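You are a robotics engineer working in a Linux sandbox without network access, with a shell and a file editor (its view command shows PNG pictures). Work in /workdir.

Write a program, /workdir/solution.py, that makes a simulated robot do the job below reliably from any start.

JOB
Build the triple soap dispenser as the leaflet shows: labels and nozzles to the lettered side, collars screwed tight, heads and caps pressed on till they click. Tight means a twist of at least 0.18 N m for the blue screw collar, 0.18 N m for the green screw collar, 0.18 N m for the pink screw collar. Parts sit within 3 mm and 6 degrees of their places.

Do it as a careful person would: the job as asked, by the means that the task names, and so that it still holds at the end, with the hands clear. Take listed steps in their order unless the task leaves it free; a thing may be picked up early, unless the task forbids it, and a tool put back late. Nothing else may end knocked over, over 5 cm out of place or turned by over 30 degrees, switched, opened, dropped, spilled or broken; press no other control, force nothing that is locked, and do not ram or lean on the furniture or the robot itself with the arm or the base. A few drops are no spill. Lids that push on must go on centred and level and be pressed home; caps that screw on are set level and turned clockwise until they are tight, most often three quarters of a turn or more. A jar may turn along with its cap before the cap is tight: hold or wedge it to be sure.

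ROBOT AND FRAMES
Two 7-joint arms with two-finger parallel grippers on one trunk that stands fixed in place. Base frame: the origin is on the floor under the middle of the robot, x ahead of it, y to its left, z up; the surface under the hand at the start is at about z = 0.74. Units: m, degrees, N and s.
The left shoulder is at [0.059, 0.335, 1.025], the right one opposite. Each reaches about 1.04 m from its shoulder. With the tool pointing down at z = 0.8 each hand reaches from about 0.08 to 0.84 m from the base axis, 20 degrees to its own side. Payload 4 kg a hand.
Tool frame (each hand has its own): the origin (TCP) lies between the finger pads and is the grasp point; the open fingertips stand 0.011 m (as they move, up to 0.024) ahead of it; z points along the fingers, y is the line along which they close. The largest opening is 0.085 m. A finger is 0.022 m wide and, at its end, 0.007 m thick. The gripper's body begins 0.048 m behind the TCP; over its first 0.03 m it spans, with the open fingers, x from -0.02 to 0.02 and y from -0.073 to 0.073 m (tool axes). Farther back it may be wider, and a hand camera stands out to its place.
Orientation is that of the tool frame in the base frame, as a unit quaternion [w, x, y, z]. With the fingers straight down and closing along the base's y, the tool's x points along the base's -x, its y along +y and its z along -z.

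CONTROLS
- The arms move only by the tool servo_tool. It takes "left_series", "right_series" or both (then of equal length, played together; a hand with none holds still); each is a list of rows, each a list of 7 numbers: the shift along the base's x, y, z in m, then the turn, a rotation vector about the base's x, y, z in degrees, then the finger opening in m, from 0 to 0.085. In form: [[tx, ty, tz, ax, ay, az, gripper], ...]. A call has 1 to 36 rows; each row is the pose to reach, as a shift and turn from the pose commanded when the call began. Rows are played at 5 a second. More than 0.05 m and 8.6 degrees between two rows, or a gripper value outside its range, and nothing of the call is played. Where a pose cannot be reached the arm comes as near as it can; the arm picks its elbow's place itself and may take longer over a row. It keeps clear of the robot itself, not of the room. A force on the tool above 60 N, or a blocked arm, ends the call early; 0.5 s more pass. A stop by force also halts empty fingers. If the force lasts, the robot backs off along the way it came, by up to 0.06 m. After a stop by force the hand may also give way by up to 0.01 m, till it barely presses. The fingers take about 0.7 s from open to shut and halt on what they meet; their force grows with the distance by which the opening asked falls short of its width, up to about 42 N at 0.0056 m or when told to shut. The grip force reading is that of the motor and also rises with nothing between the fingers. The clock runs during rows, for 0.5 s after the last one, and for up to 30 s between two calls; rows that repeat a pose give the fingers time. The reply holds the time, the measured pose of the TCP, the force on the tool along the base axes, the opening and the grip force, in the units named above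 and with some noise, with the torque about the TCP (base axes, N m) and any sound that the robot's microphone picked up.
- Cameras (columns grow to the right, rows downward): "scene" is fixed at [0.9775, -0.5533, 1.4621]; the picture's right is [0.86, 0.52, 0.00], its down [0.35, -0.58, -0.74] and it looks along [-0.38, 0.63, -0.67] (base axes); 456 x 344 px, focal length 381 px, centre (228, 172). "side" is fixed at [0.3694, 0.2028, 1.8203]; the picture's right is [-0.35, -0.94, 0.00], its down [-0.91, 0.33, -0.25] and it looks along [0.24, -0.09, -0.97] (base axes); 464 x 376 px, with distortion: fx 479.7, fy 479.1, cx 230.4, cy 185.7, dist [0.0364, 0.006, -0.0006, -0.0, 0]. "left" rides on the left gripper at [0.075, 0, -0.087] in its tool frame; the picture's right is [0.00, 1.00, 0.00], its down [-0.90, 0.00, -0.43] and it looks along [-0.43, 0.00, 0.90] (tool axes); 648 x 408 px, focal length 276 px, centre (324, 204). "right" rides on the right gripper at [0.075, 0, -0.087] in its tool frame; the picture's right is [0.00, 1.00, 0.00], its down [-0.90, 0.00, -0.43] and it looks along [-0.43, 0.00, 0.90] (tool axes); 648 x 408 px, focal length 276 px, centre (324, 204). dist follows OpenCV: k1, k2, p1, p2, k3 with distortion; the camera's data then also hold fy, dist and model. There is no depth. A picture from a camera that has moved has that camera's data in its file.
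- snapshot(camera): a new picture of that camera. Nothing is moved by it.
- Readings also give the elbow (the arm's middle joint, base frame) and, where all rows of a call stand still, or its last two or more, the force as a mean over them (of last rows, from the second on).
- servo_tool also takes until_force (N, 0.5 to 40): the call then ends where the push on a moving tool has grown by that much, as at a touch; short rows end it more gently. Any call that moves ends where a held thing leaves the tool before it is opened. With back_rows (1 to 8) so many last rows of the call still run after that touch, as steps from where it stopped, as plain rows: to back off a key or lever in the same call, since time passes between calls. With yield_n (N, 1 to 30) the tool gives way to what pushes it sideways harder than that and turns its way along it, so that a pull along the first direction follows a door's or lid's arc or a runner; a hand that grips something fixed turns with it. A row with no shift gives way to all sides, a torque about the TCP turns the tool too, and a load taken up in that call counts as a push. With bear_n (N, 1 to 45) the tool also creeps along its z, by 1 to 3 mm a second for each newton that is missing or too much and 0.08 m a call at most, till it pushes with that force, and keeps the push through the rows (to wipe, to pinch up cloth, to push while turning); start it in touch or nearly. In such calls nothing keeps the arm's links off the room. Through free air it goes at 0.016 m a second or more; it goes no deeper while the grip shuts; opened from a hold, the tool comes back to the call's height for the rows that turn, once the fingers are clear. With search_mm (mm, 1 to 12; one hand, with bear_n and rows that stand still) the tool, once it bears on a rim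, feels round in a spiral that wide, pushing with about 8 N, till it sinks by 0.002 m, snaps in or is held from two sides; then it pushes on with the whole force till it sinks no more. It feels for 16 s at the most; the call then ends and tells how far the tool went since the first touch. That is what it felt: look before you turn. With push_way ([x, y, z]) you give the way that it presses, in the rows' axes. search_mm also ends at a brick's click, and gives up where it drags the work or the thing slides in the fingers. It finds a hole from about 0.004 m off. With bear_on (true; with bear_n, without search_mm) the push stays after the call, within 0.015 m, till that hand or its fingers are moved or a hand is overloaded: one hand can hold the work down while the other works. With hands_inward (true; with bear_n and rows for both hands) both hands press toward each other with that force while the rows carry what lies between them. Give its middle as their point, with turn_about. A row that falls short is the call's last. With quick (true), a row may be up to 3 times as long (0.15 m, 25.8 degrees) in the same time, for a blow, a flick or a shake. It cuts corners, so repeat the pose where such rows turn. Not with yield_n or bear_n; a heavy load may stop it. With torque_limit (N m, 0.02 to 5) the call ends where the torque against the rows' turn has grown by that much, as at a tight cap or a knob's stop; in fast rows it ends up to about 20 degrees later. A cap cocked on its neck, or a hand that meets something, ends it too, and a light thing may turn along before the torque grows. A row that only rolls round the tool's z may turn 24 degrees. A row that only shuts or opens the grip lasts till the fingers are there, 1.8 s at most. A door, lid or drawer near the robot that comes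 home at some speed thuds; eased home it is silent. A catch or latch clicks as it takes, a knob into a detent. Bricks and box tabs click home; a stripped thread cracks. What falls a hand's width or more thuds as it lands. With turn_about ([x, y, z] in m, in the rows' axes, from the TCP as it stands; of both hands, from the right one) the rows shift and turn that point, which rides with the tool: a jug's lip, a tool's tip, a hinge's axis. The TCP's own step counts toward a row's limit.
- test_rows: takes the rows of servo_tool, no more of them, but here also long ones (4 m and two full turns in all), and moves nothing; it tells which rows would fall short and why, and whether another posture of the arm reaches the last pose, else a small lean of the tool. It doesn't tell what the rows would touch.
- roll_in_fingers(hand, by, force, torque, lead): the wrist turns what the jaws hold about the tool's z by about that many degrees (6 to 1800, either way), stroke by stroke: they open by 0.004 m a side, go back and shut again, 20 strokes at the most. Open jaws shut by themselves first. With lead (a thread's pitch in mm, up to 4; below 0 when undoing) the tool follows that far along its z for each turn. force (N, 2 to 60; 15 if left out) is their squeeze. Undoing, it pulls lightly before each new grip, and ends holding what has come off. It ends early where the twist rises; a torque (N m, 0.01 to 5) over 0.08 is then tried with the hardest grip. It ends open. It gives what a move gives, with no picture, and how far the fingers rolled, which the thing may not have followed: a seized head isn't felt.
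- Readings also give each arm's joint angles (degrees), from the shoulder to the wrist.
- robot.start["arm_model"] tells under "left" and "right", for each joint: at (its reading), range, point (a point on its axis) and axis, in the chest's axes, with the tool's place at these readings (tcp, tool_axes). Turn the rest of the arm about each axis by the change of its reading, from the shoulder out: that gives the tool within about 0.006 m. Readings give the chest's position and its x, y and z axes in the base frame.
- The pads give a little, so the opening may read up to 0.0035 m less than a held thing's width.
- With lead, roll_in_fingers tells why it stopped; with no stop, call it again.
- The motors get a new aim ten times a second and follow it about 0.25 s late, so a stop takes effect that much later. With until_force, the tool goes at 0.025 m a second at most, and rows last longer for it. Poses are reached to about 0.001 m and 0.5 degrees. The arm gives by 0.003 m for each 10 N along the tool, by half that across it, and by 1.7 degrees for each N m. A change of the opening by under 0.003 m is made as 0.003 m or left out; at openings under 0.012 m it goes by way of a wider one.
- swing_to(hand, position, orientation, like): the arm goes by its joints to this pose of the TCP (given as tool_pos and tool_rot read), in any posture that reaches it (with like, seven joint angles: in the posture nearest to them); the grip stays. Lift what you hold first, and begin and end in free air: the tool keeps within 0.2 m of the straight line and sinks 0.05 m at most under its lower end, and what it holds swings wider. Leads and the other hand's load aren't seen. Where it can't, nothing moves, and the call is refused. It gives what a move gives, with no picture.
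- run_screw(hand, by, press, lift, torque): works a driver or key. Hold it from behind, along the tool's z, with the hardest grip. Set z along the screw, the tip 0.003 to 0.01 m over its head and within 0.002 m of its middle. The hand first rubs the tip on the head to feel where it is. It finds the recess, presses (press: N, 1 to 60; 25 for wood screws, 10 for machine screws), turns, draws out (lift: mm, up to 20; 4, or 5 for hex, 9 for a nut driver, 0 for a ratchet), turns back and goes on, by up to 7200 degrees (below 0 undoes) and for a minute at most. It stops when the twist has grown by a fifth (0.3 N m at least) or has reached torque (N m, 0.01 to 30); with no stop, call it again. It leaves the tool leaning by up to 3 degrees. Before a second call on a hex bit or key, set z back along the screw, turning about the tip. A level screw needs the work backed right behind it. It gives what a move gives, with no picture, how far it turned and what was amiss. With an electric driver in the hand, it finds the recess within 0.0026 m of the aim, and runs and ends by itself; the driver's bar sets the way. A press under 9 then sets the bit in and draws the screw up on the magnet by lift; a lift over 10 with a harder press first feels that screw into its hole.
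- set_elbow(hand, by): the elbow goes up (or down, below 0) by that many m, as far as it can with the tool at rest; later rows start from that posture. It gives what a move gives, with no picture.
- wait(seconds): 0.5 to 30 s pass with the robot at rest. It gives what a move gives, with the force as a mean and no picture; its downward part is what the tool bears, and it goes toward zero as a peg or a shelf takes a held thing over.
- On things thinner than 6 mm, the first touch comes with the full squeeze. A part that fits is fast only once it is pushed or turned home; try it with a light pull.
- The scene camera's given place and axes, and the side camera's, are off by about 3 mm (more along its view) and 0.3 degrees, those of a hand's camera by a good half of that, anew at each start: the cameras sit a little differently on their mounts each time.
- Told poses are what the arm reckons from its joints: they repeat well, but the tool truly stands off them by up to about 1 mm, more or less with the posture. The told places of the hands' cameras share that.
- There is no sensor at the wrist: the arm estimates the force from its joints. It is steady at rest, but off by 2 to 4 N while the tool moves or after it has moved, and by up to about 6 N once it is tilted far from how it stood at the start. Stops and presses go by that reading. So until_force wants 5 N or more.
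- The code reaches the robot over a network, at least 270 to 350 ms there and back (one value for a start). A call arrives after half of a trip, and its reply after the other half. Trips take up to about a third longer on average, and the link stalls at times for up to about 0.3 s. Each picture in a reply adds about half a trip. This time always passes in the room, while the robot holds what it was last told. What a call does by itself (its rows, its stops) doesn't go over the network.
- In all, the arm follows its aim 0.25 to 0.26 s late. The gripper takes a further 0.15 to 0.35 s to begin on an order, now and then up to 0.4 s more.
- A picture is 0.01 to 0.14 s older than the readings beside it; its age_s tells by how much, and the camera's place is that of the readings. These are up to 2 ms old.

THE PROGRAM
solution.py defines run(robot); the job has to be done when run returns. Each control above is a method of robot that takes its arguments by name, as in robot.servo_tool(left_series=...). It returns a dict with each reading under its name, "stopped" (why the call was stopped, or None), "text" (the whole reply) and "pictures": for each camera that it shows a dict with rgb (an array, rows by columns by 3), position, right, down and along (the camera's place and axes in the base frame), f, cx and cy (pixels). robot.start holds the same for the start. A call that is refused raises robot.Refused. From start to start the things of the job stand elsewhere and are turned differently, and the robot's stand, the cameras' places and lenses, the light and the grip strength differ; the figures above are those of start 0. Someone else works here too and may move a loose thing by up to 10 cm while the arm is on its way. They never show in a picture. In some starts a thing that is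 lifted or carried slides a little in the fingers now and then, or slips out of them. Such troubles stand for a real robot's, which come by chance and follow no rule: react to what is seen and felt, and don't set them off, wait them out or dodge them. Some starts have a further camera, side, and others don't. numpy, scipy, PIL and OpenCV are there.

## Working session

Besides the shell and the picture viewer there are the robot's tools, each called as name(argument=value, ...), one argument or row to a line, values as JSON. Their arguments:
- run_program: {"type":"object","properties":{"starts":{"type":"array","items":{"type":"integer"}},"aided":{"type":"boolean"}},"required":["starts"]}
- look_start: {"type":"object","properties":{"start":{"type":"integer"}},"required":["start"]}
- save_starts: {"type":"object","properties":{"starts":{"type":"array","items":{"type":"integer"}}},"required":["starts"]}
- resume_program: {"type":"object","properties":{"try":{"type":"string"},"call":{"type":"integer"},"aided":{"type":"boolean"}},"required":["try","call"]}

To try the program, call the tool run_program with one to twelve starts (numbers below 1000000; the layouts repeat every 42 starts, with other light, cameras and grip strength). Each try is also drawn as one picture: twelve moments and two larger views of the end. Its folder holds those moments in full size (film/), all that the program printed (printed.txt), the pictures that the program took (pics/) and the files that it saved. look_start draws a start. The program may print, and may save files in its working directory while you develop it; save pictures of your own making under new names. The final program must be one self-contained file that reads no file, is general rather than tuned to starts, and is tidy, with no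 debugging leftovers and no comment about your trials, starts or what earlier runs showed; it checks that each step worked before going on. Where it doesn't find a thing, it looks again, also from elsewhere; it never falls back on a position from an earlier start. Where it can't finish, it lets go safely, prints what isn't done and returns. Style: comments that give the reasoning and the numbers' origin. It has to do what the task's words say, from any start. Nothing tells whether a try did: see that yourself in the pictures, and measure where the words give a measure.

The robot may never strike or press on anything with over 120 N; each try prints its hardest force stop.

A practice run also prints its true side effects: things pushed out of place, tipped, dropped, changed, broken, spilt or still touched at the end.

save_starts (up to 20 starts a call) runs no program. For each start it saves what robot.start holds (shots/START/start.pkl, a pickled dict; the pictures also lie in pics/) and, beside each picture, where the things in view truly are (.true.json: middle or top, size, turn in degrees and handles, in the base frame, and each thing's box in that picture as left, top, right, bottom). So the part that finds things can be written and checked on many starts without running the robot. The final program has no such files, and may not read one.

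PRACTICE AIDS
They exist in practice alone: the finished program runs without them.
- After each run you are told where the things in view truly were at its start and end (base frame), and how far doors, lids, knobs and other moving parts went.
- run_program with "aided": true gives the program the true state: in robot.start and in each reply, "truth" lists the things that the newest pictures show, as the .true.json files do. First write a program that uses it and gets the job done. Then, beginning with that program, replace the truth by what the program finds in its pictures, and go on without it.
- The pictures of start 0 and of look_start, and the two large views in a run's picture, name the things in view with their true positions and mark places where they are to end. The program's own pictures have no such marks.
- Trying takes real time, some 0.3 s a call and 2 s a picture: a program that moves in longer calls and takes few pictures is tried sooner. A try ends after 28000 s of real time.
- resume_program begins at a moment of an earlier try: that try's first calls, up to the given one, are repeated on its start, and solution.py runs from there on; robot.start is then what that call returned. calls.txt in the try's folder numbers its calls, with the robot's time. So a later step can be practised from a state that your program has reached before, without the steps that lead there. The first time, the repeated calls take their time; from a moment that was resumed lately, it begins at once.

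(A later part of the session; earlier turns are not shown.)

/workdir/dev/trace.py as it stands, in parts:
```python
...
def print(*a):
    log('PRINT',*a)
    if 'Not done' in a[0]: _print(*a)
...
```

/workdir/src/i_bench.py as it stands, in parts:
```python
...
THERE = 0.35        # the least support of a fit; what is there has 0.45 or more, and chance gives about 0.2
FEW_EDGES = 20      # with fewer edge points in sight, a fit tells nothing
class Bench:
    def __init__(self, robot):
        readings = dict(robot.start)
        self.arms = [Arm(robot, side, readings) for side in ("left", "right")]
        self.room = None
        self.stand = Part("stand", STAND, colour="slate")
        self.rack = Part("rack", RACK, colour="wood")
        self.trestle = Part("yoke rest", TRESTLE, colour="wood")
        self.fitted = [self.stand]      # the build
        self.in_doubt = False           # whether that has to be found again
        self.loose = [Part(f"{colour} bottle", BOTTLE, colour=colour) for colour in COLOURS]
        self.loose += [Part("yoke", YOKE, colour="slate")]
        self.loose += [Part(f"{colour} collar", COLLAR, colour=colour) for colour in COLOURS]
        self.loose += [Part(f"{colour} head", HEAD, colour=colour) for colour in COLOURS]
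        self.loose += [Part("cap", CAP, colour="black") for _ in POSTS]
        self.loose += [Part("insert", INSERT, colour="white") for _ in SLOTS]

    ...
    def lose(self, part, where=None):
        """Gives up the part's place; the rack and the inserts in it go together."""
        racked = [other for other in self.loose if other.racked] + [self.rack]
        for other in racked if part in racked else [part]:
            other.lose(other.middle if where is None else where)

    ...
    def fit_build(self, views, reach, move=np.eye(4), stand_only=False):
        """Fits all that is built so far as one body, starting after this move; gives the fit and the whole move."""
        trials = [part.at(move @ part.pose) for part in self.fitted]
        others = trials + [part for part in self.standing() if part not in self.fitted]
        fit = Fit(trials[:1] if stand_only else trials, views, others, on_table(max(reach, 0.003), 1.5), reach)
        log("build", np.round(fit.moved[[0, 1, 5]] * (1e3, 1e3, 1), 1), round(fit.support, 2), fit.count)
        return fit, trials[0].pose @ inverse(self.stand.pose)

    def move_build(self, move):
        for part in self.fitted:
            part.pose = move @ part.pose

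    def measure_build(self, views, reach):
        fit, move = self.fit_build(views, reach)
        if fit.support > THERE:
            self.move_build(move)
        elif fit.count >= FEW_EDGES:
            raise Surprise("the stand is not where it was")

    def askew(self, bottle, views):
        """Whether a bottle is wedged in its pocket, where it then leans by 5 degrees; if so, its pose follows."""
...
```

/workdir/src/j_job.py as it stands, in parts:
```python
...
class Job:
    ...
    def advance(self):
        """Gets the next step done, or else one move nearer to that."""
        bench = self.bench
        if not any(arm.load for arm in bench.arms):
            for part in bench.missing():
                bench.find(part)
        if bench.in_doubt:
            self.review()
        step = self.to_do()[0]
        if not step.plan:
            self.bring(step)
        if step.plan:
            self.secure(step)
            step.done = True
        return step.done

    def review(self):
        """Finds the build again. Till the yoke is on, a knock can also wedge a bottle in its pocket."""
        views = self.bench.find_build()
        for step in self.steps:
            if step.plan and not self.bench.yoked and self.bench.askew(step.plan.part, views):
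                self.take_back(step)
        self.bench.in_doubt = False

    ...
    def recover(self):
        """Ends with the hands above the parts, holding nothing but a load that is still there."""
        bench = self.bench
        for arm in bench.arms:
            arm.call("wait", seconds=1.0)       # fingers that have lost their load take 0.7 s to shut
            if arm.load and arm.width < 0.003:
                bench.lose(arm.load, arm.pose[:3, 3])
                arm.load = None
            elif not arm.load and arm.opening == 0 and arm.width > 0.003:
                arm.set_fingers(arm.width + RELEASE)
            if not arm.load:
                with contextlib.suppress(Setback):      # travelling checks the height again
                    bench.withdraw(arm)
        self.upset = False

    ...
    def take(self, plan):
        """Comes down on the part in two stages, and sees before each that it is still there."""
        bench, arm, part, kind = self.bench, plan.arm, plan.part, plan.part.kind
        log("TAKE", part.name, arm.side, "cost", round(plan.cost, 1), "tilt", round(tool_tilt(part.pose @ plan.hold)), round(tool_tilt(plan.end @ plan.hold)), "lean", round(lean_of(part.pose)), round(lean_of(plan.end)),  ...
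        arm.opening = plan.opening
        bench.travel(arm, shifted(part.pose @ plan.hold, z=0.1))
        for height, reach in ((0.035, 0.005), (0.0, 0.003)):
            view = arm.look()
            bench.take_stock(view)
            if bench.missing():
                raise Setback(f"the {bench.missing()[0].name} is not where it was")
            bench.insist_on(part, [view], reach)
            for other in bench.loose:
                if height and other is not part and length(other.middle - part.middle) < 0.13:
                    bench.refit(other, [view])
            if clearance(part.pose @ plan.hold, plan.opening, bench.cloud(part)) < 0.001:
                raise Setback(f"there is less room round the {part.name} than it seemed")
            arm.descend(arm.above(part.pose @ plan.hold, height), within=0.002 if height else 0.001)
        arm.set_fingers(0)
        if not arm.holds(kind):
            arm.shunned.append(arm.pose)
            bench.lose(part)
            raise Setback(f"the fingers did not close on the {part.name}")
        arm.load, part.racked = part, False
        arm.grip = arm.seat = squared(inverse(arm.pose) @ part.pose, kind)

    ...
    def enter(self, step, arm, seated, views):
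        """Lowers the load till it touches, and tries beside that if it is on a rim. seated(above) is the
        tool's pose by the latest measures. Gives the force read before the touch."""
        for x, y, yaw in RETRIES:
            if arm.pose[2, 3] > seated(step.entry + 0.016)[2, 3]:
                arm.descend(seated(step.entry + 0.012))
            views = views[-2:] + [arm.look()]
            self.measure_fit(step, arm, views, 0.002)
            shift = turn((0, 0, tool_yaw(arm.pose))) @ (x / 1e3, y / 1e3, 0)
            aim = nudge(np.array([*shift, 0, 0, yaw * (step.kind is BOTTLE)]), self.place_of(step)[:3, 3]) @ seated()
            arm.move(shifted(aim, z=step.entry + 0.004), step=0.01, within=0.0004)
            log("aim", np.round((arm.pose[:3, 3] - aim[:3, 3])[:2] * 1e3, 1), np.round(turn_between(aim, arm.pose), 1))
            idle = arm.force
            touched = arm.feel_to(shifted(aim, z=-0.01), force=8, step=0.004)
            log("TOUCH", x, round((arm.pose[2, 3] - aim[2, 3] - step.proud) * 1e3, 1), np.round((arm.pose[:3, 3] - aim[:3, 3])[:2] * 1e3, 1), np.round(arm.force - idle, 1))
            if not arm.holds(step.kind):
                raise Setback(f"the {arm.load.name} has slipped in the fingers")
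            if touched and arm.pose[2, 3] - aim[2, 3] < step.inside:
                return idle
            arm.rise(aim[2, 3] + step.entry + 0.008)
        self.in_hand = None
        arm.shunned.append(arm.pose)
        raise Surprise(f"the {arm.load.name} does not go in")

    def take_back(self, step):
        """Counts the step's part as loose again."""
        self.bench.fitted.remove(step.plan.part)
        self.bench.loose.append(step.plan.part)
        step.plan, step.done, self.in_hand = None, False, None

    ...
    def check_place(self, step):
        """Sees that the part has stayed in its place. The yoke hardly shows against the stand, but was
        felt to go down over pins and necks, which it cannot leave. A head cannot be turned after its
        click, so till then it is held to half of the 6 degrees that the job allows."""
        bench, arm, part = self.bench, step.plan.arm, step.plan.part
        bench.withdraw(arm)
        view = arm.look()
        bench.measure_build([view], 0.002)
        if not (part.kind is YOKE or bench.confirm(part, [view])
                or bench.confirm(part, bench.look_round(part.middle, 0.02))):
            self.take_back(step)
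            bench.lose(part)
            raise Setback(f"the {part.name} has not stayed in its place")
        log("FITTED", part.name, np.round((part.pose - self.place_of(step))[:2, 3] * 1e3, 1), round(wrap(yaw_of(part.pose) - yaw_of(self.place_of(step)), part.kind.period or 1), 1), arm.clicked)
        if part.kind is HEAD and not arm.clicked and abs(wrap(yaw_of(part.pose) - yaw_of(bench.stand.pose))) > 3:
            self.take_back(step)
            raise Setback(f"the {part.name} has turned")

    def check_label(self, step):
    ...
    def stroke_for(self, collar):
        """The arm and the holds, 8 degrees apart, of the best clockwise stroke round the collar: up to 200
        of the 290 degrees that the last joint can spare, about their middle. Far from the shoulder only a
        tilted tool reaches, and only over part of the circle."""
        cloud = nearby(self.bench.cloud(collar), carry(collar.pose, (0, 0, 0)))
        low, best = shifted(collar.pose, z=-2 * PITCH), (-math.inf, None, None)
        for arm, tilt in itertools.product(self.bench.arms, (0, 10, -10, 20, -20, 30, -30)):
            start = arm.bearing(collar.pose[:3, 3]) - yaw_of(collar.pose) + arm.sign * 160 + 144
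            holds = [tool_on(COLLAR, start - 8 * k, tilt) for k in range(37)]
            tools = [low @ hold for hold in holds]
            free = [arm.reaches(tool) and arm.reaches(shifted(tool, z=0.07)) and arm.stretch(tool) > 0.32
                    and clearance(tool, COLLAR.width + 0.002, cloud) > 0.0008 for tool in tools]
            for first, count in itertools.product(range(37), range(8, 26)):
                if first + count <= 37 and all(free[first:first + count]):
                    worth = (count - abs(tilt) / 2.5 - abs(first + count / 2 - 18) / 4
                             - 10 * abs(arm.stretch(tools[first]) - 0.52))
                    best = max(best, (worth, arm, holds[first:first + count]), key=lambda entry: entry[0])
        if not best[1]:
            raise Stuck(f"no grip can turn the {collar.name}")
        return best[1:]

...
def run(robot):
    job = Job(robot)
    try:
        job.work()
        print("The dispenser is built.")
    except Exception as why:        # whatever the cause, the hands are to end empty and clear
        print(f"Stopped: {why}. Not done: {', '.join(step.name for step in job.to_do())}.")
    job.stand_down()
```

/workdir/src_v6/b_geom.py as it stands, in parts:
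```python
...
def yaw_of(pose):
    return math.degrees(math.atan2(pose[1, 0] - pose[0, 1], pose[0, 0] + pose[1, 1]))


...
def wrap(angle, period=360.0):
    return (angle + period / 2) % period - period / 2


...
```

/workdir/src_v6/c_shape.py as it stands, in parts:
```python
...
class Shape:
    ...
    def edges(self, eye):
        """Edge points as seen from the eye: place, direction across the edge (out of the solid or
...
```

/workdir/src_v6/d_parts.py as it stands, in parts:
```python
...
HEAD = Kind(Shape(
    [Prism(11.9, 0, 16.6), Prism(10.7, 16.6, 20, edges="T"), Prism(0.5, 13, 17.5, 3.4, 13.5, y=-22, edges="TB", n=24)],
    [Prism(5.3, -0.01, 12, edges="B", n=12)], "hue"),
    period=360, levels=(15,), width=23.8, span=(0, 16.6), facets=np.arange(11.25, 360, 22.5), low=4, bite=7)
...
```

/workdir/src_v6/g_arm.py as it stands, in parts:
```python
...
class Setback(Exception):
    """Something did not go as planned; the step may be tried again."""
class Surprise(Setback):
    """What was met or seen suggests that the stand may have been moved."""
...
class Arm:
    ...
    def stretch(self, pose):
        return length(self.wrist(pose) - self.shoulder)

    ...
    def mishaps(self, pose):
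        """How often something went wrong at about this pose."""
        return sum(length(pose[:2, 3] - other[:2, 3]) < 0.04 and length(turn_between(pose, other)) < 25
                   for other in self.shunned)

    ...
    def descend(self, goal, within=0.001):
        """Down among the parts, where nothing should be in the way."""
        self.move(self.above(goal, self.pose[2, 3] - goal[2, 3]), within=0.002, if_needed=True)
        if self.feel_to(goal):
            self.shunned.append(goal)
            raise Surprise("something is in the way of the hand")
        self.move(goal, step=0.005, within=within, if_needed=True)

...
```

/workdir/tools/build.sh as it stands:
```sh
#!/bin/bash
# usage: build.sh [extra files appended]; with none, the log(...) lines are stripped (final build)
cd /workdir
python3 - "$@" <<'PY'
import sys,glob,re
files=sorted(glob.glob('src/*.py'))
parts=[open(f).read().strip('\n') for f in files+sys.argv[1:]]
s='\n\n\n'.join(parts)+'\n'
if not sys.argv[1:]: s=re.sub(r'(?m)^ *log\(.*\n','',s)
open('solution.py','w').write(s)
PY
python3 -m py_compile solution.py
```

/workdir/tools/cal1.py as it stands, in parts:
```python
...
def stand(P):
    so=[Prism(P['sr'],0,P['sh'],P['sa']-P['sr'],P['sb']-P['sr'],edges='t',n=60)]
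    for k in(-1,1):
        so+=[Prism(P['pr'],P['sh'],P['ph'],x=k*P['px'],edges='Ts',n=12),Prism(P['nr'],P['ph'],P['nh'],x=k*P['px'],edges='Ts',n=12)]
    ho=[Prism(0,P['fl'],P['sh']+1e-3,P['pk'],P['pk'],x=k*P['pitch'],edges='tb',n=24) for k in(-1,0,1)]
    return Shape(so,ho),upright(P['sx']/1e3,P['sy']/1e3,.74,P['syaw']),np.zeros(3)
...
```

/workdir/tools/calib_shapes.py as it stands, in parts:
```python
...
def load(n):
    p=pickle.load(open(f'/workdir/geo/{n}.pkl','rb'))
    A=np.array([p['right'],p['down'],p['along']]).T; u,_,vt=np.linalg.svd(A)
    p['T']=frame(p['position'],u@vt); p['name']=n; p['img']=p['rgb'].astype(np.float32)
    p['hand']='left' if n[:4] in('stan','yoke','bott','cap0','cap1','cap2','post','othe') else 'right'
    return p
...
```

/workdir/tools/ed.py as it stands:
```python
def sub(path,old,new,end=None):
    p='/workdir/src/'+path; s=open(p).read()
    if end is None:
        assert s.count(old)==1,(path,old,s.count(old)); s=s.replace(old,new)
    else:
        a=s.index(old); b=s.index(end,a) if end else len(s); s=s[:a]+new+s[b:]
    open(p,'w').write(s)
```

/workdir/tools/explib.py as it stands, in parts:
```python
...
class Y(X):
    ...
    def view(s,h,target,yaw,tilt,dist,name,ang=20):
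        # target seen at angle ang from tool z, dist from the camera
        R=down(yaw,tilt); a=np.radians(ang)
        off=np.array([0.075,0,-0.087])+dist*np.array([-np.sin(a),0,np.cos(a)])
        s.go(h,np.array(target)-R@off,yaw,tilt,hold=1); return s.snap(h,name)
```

```bash
cd /workdir && python3 - <<'E'
exec(open('/workdir/tools/ed.py').read())
sub('i_bench.py','''        self.in_doubt = False           # whether that has to be found again
''','''        self.in_doubt = False           # whether that has to be found again
        self.just_found = False         # whether it was found again for the present attempt
''')
sub('i_bench.py','''    def measure_build(self, views, reach):
        fit, move = self.fit_build(views, reach)
        if fit.support > THERE:
            self.move_build(move)
        elif fit.count >= FEW_EDGES:
''','''    def measure_build(self, views, reach):
        """Sets the build onto its edges. On the shadowed side these can be too faint for that, so a poor
        fit is no surprise if the build has just been found from other sides."""
        fit, move = self.fit_build(views, reach)
        if fit.support > THERE:
            self.move_build(move)
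        elif fit.count >= FEW_EDGES and not self.just_found:
''')
sub('j_job.py','''        if bench.in_doubt:
            self.review()
''','''        bench.just_found = bench.in_doubt
        if bench.in_doubt:
            self.review()
''')
sub('j_job.py','''        """Ends with the hands above the parts, holding nothing but a load that is still there."""
        bench = self.bench
        for arm in bench.arms:
''','''        """Ends with the hands above the parts, holding nothing but a load that is still there. The poses
        they were in are shunned from now on, so that the next attempt has another grip or view."""
        bench = self.bench
        for arm in bench.arms:
            arm.shunned.append(arm.pose)
''')
sub('j_job.py','''            arm.shunned.append(arm.pose)
            bench.lose(part)
''','''            bench.lose(part)
''')
sub('j_job.py','''        arm.shunned.append(arm.pose)
        raise Surprise(f"the {arm.load.name} does not go in")''','''        raise Surprise(f"the {arm.load.name} does not go in")''')
sub('g_arm.py','''            self.shunned.append(goal)
''','')
sub('j_job.py','''                             - 10 * abs(arm.stretch(tools[first]) - 0.52))''','''                             - 10 * abs(arm.stretch(tools[first]) - 0.52) - 4 * arm.mishaps(tools[first]))''')
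sub('j_job.py','''        if part.kind is HEAD and not arm.clicked and abs(wrap(yaw_of(part.pose) - yaw_of(bench.stand.pose))) > 3:
            self.take_back(step)
            raise Setback(f"the {part.name} has turned")
''','''        off = abs(wrap(yaw_of(part.pose) - yaw_of(bench.stand.pose))) if part.kind is HEAD else 0
        if off > 3 and not arm.clicked:
            self.take_back(step)
            raise Setback(f"the {part.name} has turned")
        if off > 6:
            print(f"Not done: the {part.name} is on, but points {off:.0f} degrees off the lettered side.")
''')
E
diff -r src_v6 src; tools/build.sh dev/trace.py
```

```text
diff -r src_v6/g_arm.py src/g_arm.py
241d240
<             self.shunned.append(goal)
diff -r src_v6/i_bench.py src/i_bench.py
22a23
>         self.just_found = False         # whether it was found again for the present attempt
321a323,324
>         """Sets the build onto its edges. On the shadowed side these can be too faint for that, so a poor
>         fit is no surprise if the build has just been found from other sides."""
325c328
<         elif fit.count >= FEW_EDGES:
---
>         elif fit.count >= FEW_EDGES and not self.just_found:
diff -r src_v6/j_job.py src/j_job.py
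89a90
>         bench.just_found = bench.in_doubt
132c133,134
<         """Ends with the hands above the parts, holding nothing but a load that is still there."""
---
>         """Ends with the hands above the parts, holding nothing but a load that is still there. The poses
>         they were in are shunned from now on, so that the next attempt has another grip or view."""
134a137
>             arm.shunned.append(arm.pose)
272d274
<             arm.shunned.append(arm.pose)
392d393
<         arm.shunned.append(arm.pose)
426c427,428
<         if part.kind is HEAD and not arm.clicked and abs(wrap(yaw_of(part.pose) - yaw_of(bench.stand.pose))) > 3:
---
>         off = abs(wrap(yaw_of(part.pose) - yaw_of(bench.stand.pose))) if part.kind is HEAD else 0
>         if off > 3 and not arm.clicked:
428a431,432
>         if off > 6:
>             print(f"Not done: the {part.name} is on, but points {off:.0f} degrees off the lettered side.")
468c472
<                              - 10 * abs(arm.stretch(tools[first]) - 0.52))
---
>                              - 10 * abs(arm.stretch(tools[first]) - 0.52) - 4 * arm.mishaps(tools[first]))
```

```bash
cd /workdir && sed -i 's/print("The dispenser is built.")/print("All parts are fitted.")/' src/j_job.py && tools/build.sh dev/trace.py
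```

```text
(no output)
```

run_program(
  starts=[151,152,153,154,155,156,157,158,159,160,161,162],
)

```text
start 151: the program ran to its end; ended at 1295 s after 666 calls; force stops 0; side effects: none; picture: runs/041_start151/film.png
truly, at the start (base frame, m): dispenser stand middle [0.515, 0.055, 0.796], turned -93.0 degrees; blue dispenser bottle middle [0.59, 0.313, 0.796], turned -172.0 degrees; pump insert middle [0.497, -0.247, 0.812], turned -75.0 degrees; green dispenser bottle middle [0.656, 0.19, 0.796], turned -35.0 degrees; pump insert middle [0.51, -0.295, 0.812], turned -75.0 degrees; pink dispenser bottle middle [0.625, 0.099, 0.796], turned 14.0 degrees; pump insert middle [0.524, -0.343, 0.812], turned -75.0 degrees; yoke plate middle [0.419, 0.344, 0.758], turned -82.0 degrees; blue screw collar middle [0.52, -0.145, 0.749], turned -37.0 degrees; blue pump head middle [0.358, -0.391, 0.75], turned 15.0 degrees; green screw collar middle [0.664, 0.029, 0.749], turned 37.0 degrees; green pump head middle [0.407, -0.26, 0.75], turned -179.0 degrees; pink screw collar middle [0.395, 0.058, 0.749], turned 102.0 degrees; pink pump head middle [0.616, -0.225, 0.75], turned 3.0 degrees; lock cap middle [0.429, -0.015, 0.749], turned -106.0 degrees; lock cap middle [0.389, 0.167, 0.749], turned -78.0 degrees
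truly, at the end (base frame, m): dispenser stand middle [0.515, 0.055, 0.796], turned -93.0 degrees; blue dispenser bottle middle [0.519, 0.123, 0.804], turned -94.0 degrees; pump insert middle [0.519, 0.122, 0.843], turned -56.0 degrees; green dispenser bottle middle [0.515, 0.055, 0.804], turned -94.0 degrees; pump insert middle [0.515, 0.055, 0.843], turned -29.0 degrees; pink dispenser bottle middle [0.511, -0.013, 0.804], turned -95.0 degrees; pump insert middle [0.511, -0.013, 0.843], turned -35.0 degrees; yoke plate middle [0.515, 0.055, 0.838], turned -93.0 degrees; blue screw collar middle [0.519, 0.123, 0.857], turned -22.0 degrees; blue pump head middle [0.507, 0.124, 0.902], turned -94.0 degrees; green screw collar middle [0.515, 0.055, 0.857], turned 28.0 degrees; green pump head middle [0.503, 0.056, 0.902], turned -93.0 degrees; pink screw collar middle [0.511, -0.013, 0.857], turned 87.0 degrees; pink pump head middle [0.499, -0.012, 0.902], turned -94.0 degrees; lock cap middle [0.509, -0.059, 0.851], turned -139.0 degrees; lock cap middle [0.521, 0.169, 0.851], turned -54.0 degrees
t 1295.2 fitted 15

start 152: the program ran to its end; ended at 1308 s after 659 calls; force stops 0; side effects: none; picture: runs/041_start152/film.png
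truly, at the start (base frame, m): dispenser stand middle [0.54, 0.052, 0.796], turned -149.0 degrees; blue dispenser bottle middle [0.651, 0.356, 0.796], turned -160.0 degrees; pump insert middle [0.61, -0.149, 0.812], turned -112.0 degrees; green dispenser bottle middle [0.368, 0.464, 0.796], turned 55.0 degrees; pump insert middle [0.591, -0.195, 0.812], turned -112.0 degrees; pink dispenser bottle middle [0.578, 0.456, 0.796], turned 25.0 degrees; pump insert middle [0.573, -0.241, 0.812], turned -112.0 degrees; yoke plate middle [0.478, 0.418, 0.758], turned -95.0 degrees; blue screw collar middle [0.359, -0.046, 0.749], turned -42.0 degrees; blue pump head middle [0.396, -0.136, 0.75], turned -107.0 degrees; green screw collar middle [0.426, -0.39, 0.749], turned 49.0 degrees; green pump head middle [0.426, -0.279, 0.75], turned -5.0 degrees; pink screw collar middle [0.527, 0.201, 0.749], turned -125.0 degrees; pink pump head middle [0.337, -0.237, 0.75], turned 50.0 degrees; lock cap middle [0.381, 0.203, 0.749], turned -116.0 degrees; lock cap middle [0.377, 0.142, 0.749], turned 150.0 degrees
truly, at the end (base frame, m): dispenser stand middle [0.541, 0.053, 0.796], turned -149.0 degrees; blue dispenser bottle middle [0.599, 0.088, 0.804], turned -150.0 degrees; pump insert middle [0.6, 0.088, 0.843], turned -89.0 degrees; green dispenser bottle middle [0.54, 0.053, 0.804], turned -150.0 degrees; pump insert middle [0.54, 0.053, 0.843], turned -90.0 degrees; pink dispenser bottle middle [0.483, 0.017, 0.804], turned -150.0 degrees; pump insert middle [0.483, 0.017, 0.843], turned -91.0 degrees; yoke plate middle [0.541, 0.052, 0.838], turned -148.0 degrees; blue screw collar middle [0.599, 0.088, 0.857], turned -23.0 degrees; blue pump head middle [0.593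, 0.098, 0.902], turned -148.0 degrees; green screw collar middle [0.54, 0.053, 0.857], turned 114.0 degrees; green pump head middle [0.534, 0.063, 0.902], turned -149.0 degrees; pink screw collar middle [0.483, 0.017, 0.857], turned -152.0 degrees; pink pump head middle [0.477, 0.028, 0.902], turned -149.0 degrees; lock cap middle [0.443, -0.007, 0.851], turned -128.0 degrees; lock cap middle [0.638, 0.112, 0.851], turned 136.0 degrees
t 1308.1 fitted 15

start 153: the program ran to its end; ended at 1206 s after 492 calls; force stops 0; side effects: none; picture: runs/041_start153/film.png
truly, at the start (base frame, m): dispenser stand middle [0.575, -0.075, 0.796], turned 121.0 degrees; blue dispenser bottle middle [0.277, 0.243, 0.796], turned 136.0 degrees; pump insert middle [0.515, -0.306, 0.812], turned -115.0 degrees; green dispenser bottle middle [0.588, 0.204, 0.796], turned -59.0 degrees; pump insert middle [0.494, -0.351, 0.812], turned -115.0 degrees; pink dispenser bottle middle [0.392, -0.123, 0.796], turned 158.0 degrees; pump insert middle [0.473, -0.396, 0.812], turned -115.0 degrees; yoke plate middle [0.381, 0.191, 0.758], turned -90.0 degrees; blue screw collar middle [0.371, -0.469, 0.749], turned 136.0 degrees; blue pump head middle [0.349, -0.363, 0.75], turned 92.0 degrees; green screw collar middle [0.373, -0.034, 0.749], turned -9.0 degrees; green pump head middle [0.318, -0.257, 0.75], turned 167.0 degrees; pink screw collar middle [0.32, -0.157, 0.749], turned -73.0 degrees; pink pump head middle [0.302, -0.026, 0.75], turned -17.0 degrees; lock cap middle [0.31, 0.175, 0.749], turned 149.0 degrees; lock cap middle [0.431, -0.036, 0.749], turned 30.0 degrees
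truly, at the end (base frame, m): dispenser stand middle [0.575, -0.075, 0.796], turned 121.0 degrees; blue dispenser bottle middle [0.61, -0.133, 0.804], turned 121.0 degrees; pump insert middle [0.515, -0.306, 0.812], turned -115.0 degrees; green dispenser bottle middle [0.575, -0.075, 0.804], turned 122.0 degrees; pump insert middle [0.494, -0.351, 0.812], turned -115.0 degrees; pink dispenser bottle middle [0.54, -0.016, 0.804], turned 122.0 degrees; pump insert middle [0.473, -0.396, 0.812], turned -115.0 degrees; yoke plate middle [0.569, 0.229, 0.744], turned -106.0 degrees; blue screw collar middle [0.371, -0.469, 0.749], turned 136.0 degrees; blue pump head middle [0.349, -0.363, 0.75], turned 92.0 degrees; green screw collar middle [0.373, -0.034, 0.749], turned -9.0 degrees; green pump head middle [0.318, -0.257, 0.75], turned 167.0 degrees; pink screw collar middle [0.32, -0.157, 0.749], turned -73.0 degrees; pink pump head middle [0.302, -0.026, 0.75], turned -17.0 degrees; lock cap middle [0.3, 0.09, 0.749], turned 148.0 degrees; lock cap middle [0.431, -0.036, 0.749], turned 30.0 degrees
Stopped: it went wrong too often. Not done: yoke, left cap, right cap, blue bottle's insert, green bottle's insert, pink bottle's insert, blue collar, green collar, pink collar, blue head, green head, pink head.
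t 1205.9 fitted 3

start 154: the program ran to its end; ended at 1229 s after 605 calls; force stops 0; side effects: none; picture: runs/041_start154/film.png
truly, at the start (base frame, m): dispenser stand middle [0.453, 0.021, 0.796], turned -157.0 degrees; blue dispenser bottle middle [0.611, 0.277, 0.796], turned 100.0 degrees; pump insert middle [0.597, -0.234, 0.812], turned -88.0 degrees; green dispenser bottle middle [0.479, 0.44, 0.796], turned -8.0 degrees; pump insert middle [0.599, -0.284, 0.812], turned -88.0 degrees; pink dispenser bottle middle [0.558, 0.198, 0.796], turned -122.0 degrees; pump insert middle [0.6, -0.334, 0.812], turned -88.0 degrees; yoke plate middle [0.427, 0.266, 0.758], turned -84.0 degrees; blue screw collar middle [0.506, -0.22, 0.749], turned -50.0 degrees; blue pump head middle [0.457, -0.396, 0.75], turned 67.0 degrees; green screw collar middle [0.346, -0.292, 0.749], turned -86.0 degrees; green pump head middle [0.775, -0.37, 0.75], turned -28.0 degrees; pink screw collar middle [0.468, -0.115, 0.749], turned 149.0 degrees; pink pump head middle [0.436, -0.284, 0.75], turned 160.0 degrees; lock cap middle [0.532, 0.332, 0.749], turned 116.0 degrees; lock cap middle [0.64, 0.434, 0.749], turned -28.0 degrees
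truly, at the end (base frame, m): dispenser stand middle [0.453, 0.021, 0.796], turned -157.0 degrees; blue dispenser bottle middle [0.516, 0.048, 0.804], turned -158.0 degrees; pump insert middle [0.516, 0.048, 0.843], turned -54.0 degrees; green dispenser bottle middle [0.453, 0.022, 0.804], turned -157.0 degrees; pump insert middle [0.453, 0.022, 0.843], turned -52.0 degrees; pink dispenser bottle middle [0.39, -0.005, 0.804], turned -159.0 degrees; pump insert middle [0.391, -0.004, 0.843], turned -42.0 degrees; yoke plate middle [0.453, 0.021, 0.838], turned -157.0 degrees; blue screw collar middle [0.516, 0.048, 0.857], turned -42.0 degrees; blue pump head middle [0.511, 0.059, 0.902], turned -158.0 degrees; green screw collar middle [0.453, 0.022, 0.857], turned -74.0 degrees; green pump head middle [0.448, 0.033, 0.902], turned -156.0 degrees; pink screw collar middle [0.39, -0.005, 0.857], turned 141.0 degrees; pink pump head middle [0.386, 0.006, 0.902], turned -157.0 degrees; lock cap middle [0.558, 0.066, 0.851], turned 94.0 degrees; lock cap middle [0.348, -0.023, 0.851], turned -50.0 degrees
t 1229.2 fitted 15

start 155: the program ran to its end; ended at 1394 s after 693 calls; force stops 0; side effects: none; picture: runs/041_start155/film.png
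truly, at the start (base frame, m): dispenser stand middle [0.668, 0.004, 0.796], turned 44.0 degrees; blue dispenser bottle middle [0.781, 0.213, 0.796], turned -177.0 degrees; pump insert middle [0.615, -0.294, 0.812], turned -114.0 degrees; green dispenser bottle middle [0.737, 0.425, 0.796], turned 169.0 degrees; pump insert middle [0.595, -0.34, 0.812], turned -114.0 degrees; pink dispenser bottle middle [0.481, 0.052, 0.796], turned 69.0 degrees; pump insert middle [0.575, -0.386, 0.812], turned -114.0 degrees; yoke plate middle [0.619, 0.302, 0.758], turned -78.0 degrees; blue screw collar middle [0.876, -0.291, 0.749], turned 87.0 degrees; blue pump head middle [0.63, -0.525, 0.75], turned -110.0 degrees; green screw collar middle [0.71, -0.207, 0.749], turned 68.0 degrees; green pump head middle [0.474, -0.28, 0.75], turned 38.0 degrees; pink screw collar middle [0.614, -0.158, 0.749], turned 17.0 degrees; pink pump head middle [0.407, -0.454, 0.75], turned 120.0 degrees; lock cap middle [0.514, 0.219, 0.749], turned 161.0 degrees; lock cap middle [0.724, 0.162, 0.749], turned 63.0 degrees
truly, at the end (base frame, m): dispenser stand middle [0.669, 0.004, 0.796], turned 44.0 degrees; blue dispenser bottle middle [0.62, -0.044, 0.804], turned 44.0 degrees; pump insert middle [0.621, -0.044, 0.843], turned -94.0 degrees; green dispenser bottle middle [0.669, 0.004, 0.804], turned 44.0 degrees; pump insert middle [0.67, 0.004, 0.843], turned -62.0 degrees; pink dispenser bottle middle [0.718, 0.052, 0.804], turned 44.0 degrees; pump insert middle [0.718, 0.052, 0.843], turned -30.0 degrees; yoke plate middle [0.669, 0.004, 0.838], turned -136.0 degrees; blue screw collar middle [0.62, -0.044, 0.857], turned 105.0 degrees; blue pump head middle [0.629, -0.052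, 0.902], turned 45.0 degrees; green screw collar middle [0.669, 0.004, 0.857], turned 44.0 degrees; green pump head middle [0.677, -0.005, 0.902], turned 44.0 degrees; pink screw collar middle [0.718, 0.052, 0.857], turned -97.0 degrees; pink pump head middle [0.726, 0.043, 0.902], turned 44.0 degrees; lock cap middle [0.75, 0.083, 0.851], turned 85.0 degrees; lock cap middle [0.587, -0.076, 0.851], turned 45.0 degrees
t 1394.0 fitted 15

start 156: the program ran to its end; ended at 1202 s after 601 calls; force stops 0; side effects: none; picture: runs/041_start156/film.png
truly, at the start (base frame, m): dispenser stand middle [0.534, 0.041, 0.796], turned -26.0 degrees; blue dispenser bottle middle [0.658, 0.38, 0.796], turned 156.0 degrees; pump insert middle [0.718, -0.177, 0.812], turned -96.0 degrees; green dispenser bottle middle [0.564, 0.525, 0.796], turned -94.0 degrees; pump insert middle [0.712, -0.226, 0.812], turned -96.0 degrees; pink dispenser bottle middle [0.468, 0.489, 0.796], turned -56.0 degrees; pump insert middle [0.707, -0.276, 0.812], turned -96.0 degrees; yoke plate middle [0.548, 0.297, 0.758], turned -101.0 degrees; blue screw collar middle [0.742, 0.055, 0.749], turned -12.0 degrees; blue pump head middle [0.485, -0.12, 0.75], turned 92.0 degrees; green screw collar middle [0.802, -0.114, 0.749], turned 95.0 degrees; green pump head middle [0.624, -0.24, 0.75], turned 87.0 degrees; pink screw collar middle [0.668, 0.215, 0.749], turned -54.0 degrees; pink pump head middle [0.587, -0.316, 0.75], turned 78.0 degrees; lock cap middle [0.747, 0.131, 0.749], turned -57.0 degrees; lock cap middle [0.723, 0.258, 0.749], turned -125.0 degrees
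truly, at the end (base frame, m): dispenser stand middle [0.534, 0.041, 0.796], turned -26.0 degrees; blue dispenser bottle middle [0.473, 0.071, 0.804], turned -27.0 degrees; pump insert middle [0.473, 0.07, 0.843], turned -57.0 degrees; green dispenser bottle middle [0.534, 0.041, 0.804], turned -28.0 degrees; pump insert middle [0.534, 0.041, 0.843], turned -73.0 degrees; pink dispenser bottle middle [0.596, 0.011, 0.804], turned -27.0 degrees; pump insert middle [0.596, 0.011, 0.843], turned -72.0 degrees; yoke plate middle [0.534, 0.041, 0.838], turned 154.0 degrees; blue screw collar middle [0.473, 0.071, 0.857], turned -36.0 degrees; blue pump head middle [0.468, 0.06, 0.902], turned -26.0 degrees; green screw collar middle [0.534, 0.041, 0.857], turned 43.0 degrees; green pump head middle [0.529, 0.03, 0.902], turned -26.0 degrees; pink screw collar middle [0.596, 0.011, 0.857], turned -95.0 degrees; lock cap middle [0.637, -0.009, 0.851], turned -69.0 degrees; lock cap middle [0.432, 0.091, 0.851], turned -147.0 degrees; yoke rest middle [0.548, 0.297, 0.747], turned -101.0 degrees
t 1202.2 fitted 15

start 157: the program ran to its end; ended at 1526 s after 728 calls; force stops 0; side effects: none; picture: runs/041_start157/film.png
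truly, at the start (base frame, m): dispenser stand middle [0.517, -0.021, 0.796], turned -79.0 degrees; blue dispenser bottle middle [0.404, 0.003, 0.796], turned 100.0 degrees; pump insert middle [0.562, -0.22, 0.812], turned -80.0 degrees; green dispenser bottle middle [0.641, 0.248, 0.796], turned -110.0 degrees; pump insert middle [0.57, -0.269, 0.812], turned -80.0 degrees; pink dispenser bottle middle [0.306, 0.336, 0.796], turned 143.0 degrees; pump insert middle [0.578, -0.319, 0.812], turned -80.0 degrees; yoke plate middle [0.413, 0.293, 0.758], turned -100.0 degrees; blue screw collar middle [0.302, -0.111, 0.749], turned 41.0 degrees; blue pump head middle [0.323, -0.454, 0.75], turned 23.0 degrees; green screw collar middle [0.433, -0.282, 0.749], turned 146.0 degrees; green pump head middle [0.392, 0.122, 0.75], turned 172.0 degrees; pink screw collar middle [0.625, -0.057, 0.749], turned 179.0 degrees; pink pump head middle [0.362, -0.239, 0.75], turned 117.0 degrees; lock cap middle [0.579, 0.34, 0.749], turned -117.0 degrees; lock cap middle [0.443, 0.456, 0.749], turned 51.0 degrees
truly, at the end (base frame, m): dispenser stand middle [0.517, -0.02, 0.796], turned -79.0 degrees; blue dispenser bottle middle [0.504, 0.047, 0.804], turned -80.0 degrees; pump insert middle [0.504, 0.046, 0.843], turned -50.0 degrees; green dispenser bottle middle [0.517, -0.02, 0.804], turned -79.0 degrees; pump insert middle [0.517, -0.019, 0.843], turned -48.0 degrees; pink dispenser bottle middle [0.53, -0.087, 0.804], turned -80.0 degrees; pump insert middle [0.531, -0.087, 0.843], turned -50.0 degrees; yoke plate middle [0.517, -0.021, 0.838], turned -79.0 degrees; blue screw collar middle [0.504, 0.047, 0.857], turned 57.0 degrees; blue pump head middle [0.492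, 0.044, 0.902], turned -78.0 degrees; green screw collar middle [0.517, -0.02, 0.857], turned 158.0 degrees; green pump head middle [0.506, -0.022, 0.902], turned -78.0 degrees; pink screw collar middle [0.53, -0.087, 0.857], turned -151.0 degrees; pink pump head middle [0.519, -0.089, 0.902], turned -78.0 degrees; lock cap middle [0.495, 0.091, 0.851], turned -135.0 degrees; lock cap middle [0.539, -0.132, 0.851], turned -33.0 degrees
t 1526.0 fitted 15

start 158: the program ran to its end; ended at 1751 s after 821 calls; force stops 0; side effects: none; picture: runs/041_start158/film.png
truly, at the start (base frame, m): dispenser stand middle [0.542, 0.091, 0.796], turned -83.0 degrees; blue dispenser bottle middle [0.435, 0.085, 0.796], turned -153.0 degrees; pump insert middle [0.615, -0.141, 0.812], turned -103.0 degrees; green dispenser bottle middle [0.563, 0.287, 0.796], turned 170.0 degrees; pump insert middle [0.603, -0.19, 0.812], turned -103.0 degrees; pink dispenser bottle middle [0.3, 0.118, 0.796], turned -31.0 degrees; pump insert middle [0.592, -0.238, 0.812], turned -103.0 degrees; yoke plate middle [0.393, 0.382, 0.758], turned -63.0 degrees; blue screw collar middle [0.648, 0.137, 0.749], turned -57.0 degrees; blue pump head middle [0.378, -0.038, 0.75], turned -166.0 degrees; green screw collar middle [0.28, -0.301, 0.749], turned 96.0 degrees; green pump head middle [0.437, -0.209, 0.75], turned -123.0 degrees; pink screw collar middle [0.567, -0.338, 0.749], turned 11.0 degrees; pink pump head middle [0.289, -0.117, 0.75], turned -150.0 degrees; lock cap middle [0.429, 0.018, 0.749], turned -141.0 degrees; lock cap middle [0.282, 0.336, 0.749], turned -100.0 degrees
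truly, at the end (base frame, m): dispenser stand middle [0.543, 0.091, 0.796], turned -83.0 degrees; blue dispenser bottle middle [0.535, 0.158, 0.804], turned -85.0 degrees; pump insert middle [0.535, 0.159, 0.843], turned -84.0 degrees; green dispenser bottle middle [0.542, 0.09, 0.804], turned -85.0 degrees; pump insert middle [0.542, 0.09, 0.843], turned -84.0 degrees; pink dispenser bottle middle [0.55, 0.023, 0.804], turned -85.0 degrees; pump insert middle [0.55, 0.023, 0.843], turned -86.0 degrees; yoke plate middle [0.543, 0.091, 0.838], turned -83.0 degrees; blue screw collar middle [0.535, 0.158, 0.857], turned 68.0 degrees; blue pump head middle [0.523, 0.157, 0.902], turned -84.0 degrees; green screw collar middle [0.542, 0.09, 0.857], turned 136.0 degrees; green pump head middle [0.531, 0.089, 0.902], turned -84.0 degrees; pink screw collar middle [0.55, 0.023, 0.857], turned 34.0 degrees; pink pump head middle [0.538, 0.022, 0.902], turned -83.0 degrees; lock cap middle [0.53, 0.204, 0.851], turned -120.0 degrees; lock cap middle [0.555, -0.023, 0.851], turned 132.0 degrees
t 1750.8 fitted 15

start 159: the program ran to its end; ended at 1445 s after 727 calls; force stops 0; side effects: none; picture: runs/041_start159/film.png
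truly, at the start (base frame, m): dispenser stand middle [0.674, -0.159, 0.796], turned 18.0 degrees; blue dispenser bottle middle [0.517, 0.376, 0.796], turned 147.0 degrees; pump insert middle [0.788, -0.335, 0.812], turned -123.0 degrees; green dispenser bottle middle [0.745, 0.231, 0.796], turned 123.0 degrees; pump insert middle [0.761, -0.377, 0.812], turned -123.0 degrees; pink dispenser bottle middle [0.541, 0.212, 0.796], turned -21.0 degrees; pump insert middle [0.733, -0.419, 0.812], turned -123.0 degrees; yoke plate middle [0.651, 0.224, 0.758], turned -97.0 degrees; blue screw collar middle [0.543, -0.367, 0.749], turned -88.0 degrees; blue pump head middle [0.623, -0.521, 0.75], turned 32.0 degrees; green screw collar middle [0.745, -0.54, 0.749], turned -75.0 degrees; green pump head middle [0.483, -0.082, 0.75], turned 4.0 degrees; pink screw collar middle [0.669, 0.0, 0.749], turned 153.0 degrees; pink pump head middle [0.566, -0.303, 0.75], turned 9.0 degrees; lock cap middle [0.465, 0.112, 0.749], turned 131.0 degrees; lock cap middle [0.517, 0.295, 0.749], turned 126.0 degrees
truly, at the end (base frame, m): dispenser stand middle [0.674, -0.159, 0.796], turned 18.0 degrees; blue dispenser bottle middle [0.61, -0.18, 0.804], turned 18.0 degrees; pump insert middle [0.739, -0.139, 0.843], turned -105.0 degrees; green dispenser bottle middle [0.675, -0.159, 0.804], turned 18.0 degrees; pump insert middle [0.675, -0.159, 0.843], turned -104.0 degrees; pink dispenser bottle middle [0.739, -0.138, 0.804], turned 17.0 degrees; pump insert middle [0.61, -0.18, 0.843], turned -105.0 degrees; yoke plate middle [0.674, -0.158, 0.838], turned -162.0 degrees; blue screw collar middle [0.61, -0.18, 0.857], turned -80.0 degrees; blue pump head middle [0.614,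 -0.191, 0.902], turned 18.0 degrees; green screw collar middle [0.675, -0.159, 0.857], turned -54.0 degrees; green pump head middle [0.678, -0.17, 0.902], turned 18.0 degrees; pink screw collar middle [0.739, -0.138, 0.857], turned 127.0 degrees; pink pump head middle [0.743, -0.15, 0.902], turned 19.0 degrees; lock cap middle [0.565, -0.193, 0.851], turned 103.0 degrees; lock cap middle [0.783, -0.124, 0.851], turned 82.0 degrees
t 1445.0 fitted 15

start 160: the program ran to its end; ended at 1359 s after 689 calls; force stops 0; side effects: none; picture: runs/041_start160/film.png
truly, at the start (base frame, m): dispenser stand middle [0.619, -0.021, 0.796], turned -93.0 degrees; blue dispenser bottle middle [0.505, 0.095, 0.796], turned 139.0 degrees; pump insert middle [0.74, -0.262, 0.812], turned -101.0 degrees; green dispenser bottle middle [0.742, 0.079, 0.796], turned -39.0 degrees; pump insert middle [0.73, -0.311, 0.812], turned -101.0 degrees; pink dispenser bottle middle [0.711, 0.186, 0.796], turned -108.0 degrees; pump insert middle [0.72, -0.36, 0.812], turned -101.0 degrees; yoke plate middle [0.501, 0.315, 0.758], turned -96.0 degrees; blue screw collar middle [0.448, -0.296, 0.749], turned 99.0 degrees; blue pump head middle [0.409, -0.139, 0.75], turned 42.0 degrees; green screw collar middle [0.513, -0.369, 0.749], turned -98.0 degrees; green pump head middle [0.603, -0.329, 0.75], turned 47.0 degrees; pink screw collar middle [0.526, -0.046, 0.749], turned 136.0 degrees; pink pump head middle [0.398, -0.371, 0.75], turned 63.0 degrees; lock cap middle [0.376, 0.113, 0.749], turned 69.0 degrees; lock cap middle [0.422, 0.202, 0.749], turned 69.0 degrees
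truly, at the end (base frame, m): dispenser stand middle [0.62, -0.021, 0.796], turned -93.0 degrees; blue dispenser bottle middle [0.623, 0.047, 0.804], turned -94.0 degrees; pump insert middle [0.617, -0.088, 0.843], turned -125.0 degrees; green dispenser bottle middle [0.62, -0.021, 0.804], turned -94.0 degrees; pump insert middle [0.623, 0.047, 0.843], turned -66.0 degrees; pink dispenser bottle middle [0.617, -0.088, 0.804], turned -93.0 degrees; pump insert middle [0.62, -0.021, 0.843], turned -80.0 degrees; yoke plate middle [0.619, -0.021, 0.838], turned -92.0 degrees; blue screw collar middle [0.623, 0.047, 0.857], turned 37.0 degrees; blue pump head middle [0.611, 0.048, 0.902], turned -92.0 degrees; green screw collar middle [0.62, -0.021, 0.857], turned -84.0 degrees; green pump head middle [0.608, -0.02, 0.902], turned -93.0 degrees; pink screw collar middle [0.617, -0.088, 0.857], turned 117.0 degrees; pink pump head middle [0.605, -0.088, 0.902], turned -91.0 degrees; lock cap middle [0.614, -0.135, 0.851], turned 33.0 degrees; lock cap middle [0.625, 0.093, 0.851], turned 81.0 degrees
t 1358.4 fitted 15

start 161: the program ran to its end; ended at 1213 s after 586 calls; force stops 0; side effects: none; picture: runs/041_start161/film.png
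truly, at the start (base frame, m): dispenser stand middle [0.487, 0.061, 0.796], turned -94.0 degrees; blue dispenser bottle middle [0.625, 0.069, 0.796], turned -54.0 degrees; pump insert middle [0.615, -0.234, 0.812], turned -88.0 degrees; green dispenser bottle middle [0.388, 0.212, 0.796], turned 82.0 degrees; pump insert middle [0.617, -0.284, 0.812], turned -88.0 degrees; pink dispenser bottle middle [0.293, 0.278, 0.796], turned -119.0 degrees; pump insert middle [0.618, -0.334, 0.812], turned -88.0 degrees; yoke plate middle [0.391, 0.385, 0.758], turned -82.0 degrees; blue screw collar middle [0.621, -0.011, 0.749], turned 174.0 degrees; blue pump head middle [0.39, -0.398, 0.75], turned 150.0 degrees; green screw collar middle [0.524, -0.154, 0.749], turned 135.0 degrees; green pump head middle [0.354, -0.029, 0.75], turned -50.0 degrees; pink screw collar middle [0.438, -0.283, 0.749], turned 133.0 degrees; pink pump head middle [0.239, -0.025, 0.75], turned 65.0 degrees; lock cap middle [0.372, 0.032, 0.749], turned 26.0 degrees; lock cap middle [0.281, 0.481, 0.749], turned -89.0 degrees
truly, at the end (base frame, m): dispenser stand middle [0.487, 0.061, 0.796], turned -95.0 degrees; blue dispenser bottle middle [0.492, 0.129, 0.804], turned -96.0 degrees; pump insert middle [0.492, 0.13, 0.843], turned -50.0 degrees; green dispenser bottle middle [0.487, 0.062, 0.804], turned -95.0 degrees; pump insert middle [0.487, 0.061, 0.843], turned -53.0 degrees; pink dispenser bottle middle [0.482, -0.006, 0.804], turned -95.0 degrees; pump insert middle [0.482, -0.006, 0.843], turned -51.0 degrees; yoke plate middle [0.486, 0.062, 0.838], turned -94.0 degrees; blue screw collar middle [0.492, 0.129, 0.857], turned 173.0 degrees; blue pump head middle [0.481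, 0.13, 0.902], turned -94.0 degrees; green screw collar middle [0.487, 0.062, 0.857], turned 147.0 degrees; green pump head middle [0.475, 0.063, 0.902], turned -95.0 degrees; pink screw collar middle [0.482, -0.006, 0.857], turned 148.0 degrees; pink pump head middle [0.47, -0.006, 0.902], turned -93.0 degrees; lock cap middle [0.496, 0.175, 0.851], turned 53.0 degrees; lock cap middle [0.478, -0.052, 0.851], turned 132.0 degrees
t 1212.8 fitted 15

start 162: the program ran to its end; ended at 1334 s after 637 calls; force stops 0; side effects: none; picture: runs/041_start162/film.png
truly, at the start (base frame, m): dispenser stand middle [0.616, -0.006, 0.796], turned -97.0 degrees; blue dispenser bottle middle [0.443, 0.084, 0.796], turned -79.0 degrees; pump insert middle [0.6, -0.284, 0.812], turned -64.0 degrees; green dispenser bottle middle [0.656, 0.299, 0.796], turned -69.0 degrees; pump insert middle [0.622, -0.329, 0.812], turned -64.0 degrees; pink dispenser bottle middle [0.754, 0.074, 0.796], turned -115.0 degrees; pump insert middle [0.643, -0.374, 0.812], turned -64.0 degrees; yoke plate middle [0.556, 0.335, 0.758], turned -101.0 degrees; blue screw collar middle [0.734, -0.098, 0.749], turned 139.0 degrees; blue pump head middle [0.432, -0.44, 0.75], turned -118.0 degrees; green screw collar middle [0.46, -0.197, 0.749], turned -72.0 degrees; green pump head middle [0.427, -0.011, 0.75], turned -12.0 degrees; pink screw collar middle [0.767, -0.355, 0.749], turned 119.0 degrees; pink pump head middle [0.512, -0.083, 0.75], turned 115.0 degrees; lock cap middle [0.511, 0.017, 0.749], turned 124.0 degrees; lock cap middle [0.738, 0.156, 0.749], turned 49.0 degrees
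truly, at the end (base frame, m): dispenser stand middle [0.616, -0.006, 0.796], turned -97.0 degrees; blue dispenser bottle middle [0.625, 0.061, 0.804], turned -99.0 degrees; pump insert middle [0.625, 0.061, 0.843], turned -55.0 degrees; green dispenser bottle middle [0.616, -0.006, 0.804], turned -99.0 degrees; pump insert middle [0.616, -0.006, 0.843], turned -40.0 degrees; pink dispenser bottle middle [0.607, -0.074, 0.804], turned -98.0 degrees; pump insert middle [0.607, -0.073, 0.843], turned -37.0 degrees; yoke plate middle [0.616, -0.007, 0.838], turned -97.0 degrees; blue screw collar middle [0.625, 0.061, 0.857], turned 147.0 degrees; blue pump head middle [0.613, 0.063, 0.902], turned -97.0 degrees; green screw collar middle [0.616, -0.006, 0.857], turned -60.0 degrees; green pump head middle [0.604, -0.005, 0.902], turned -97.0 degrees; pink screw collar middle [0.607, -0.074, 0.857], turned 129.0 degrees; pink pump head middle [0.595, -0.072, 0.902], turned -97.0 degrees; lock cap middle [0.63, 0.107, 0.851], turned 163.0 degrees; lock cap middle [0.601, -0.119, 0.851], turned 28.0 degrees
t 1333.4 fitted 15
```

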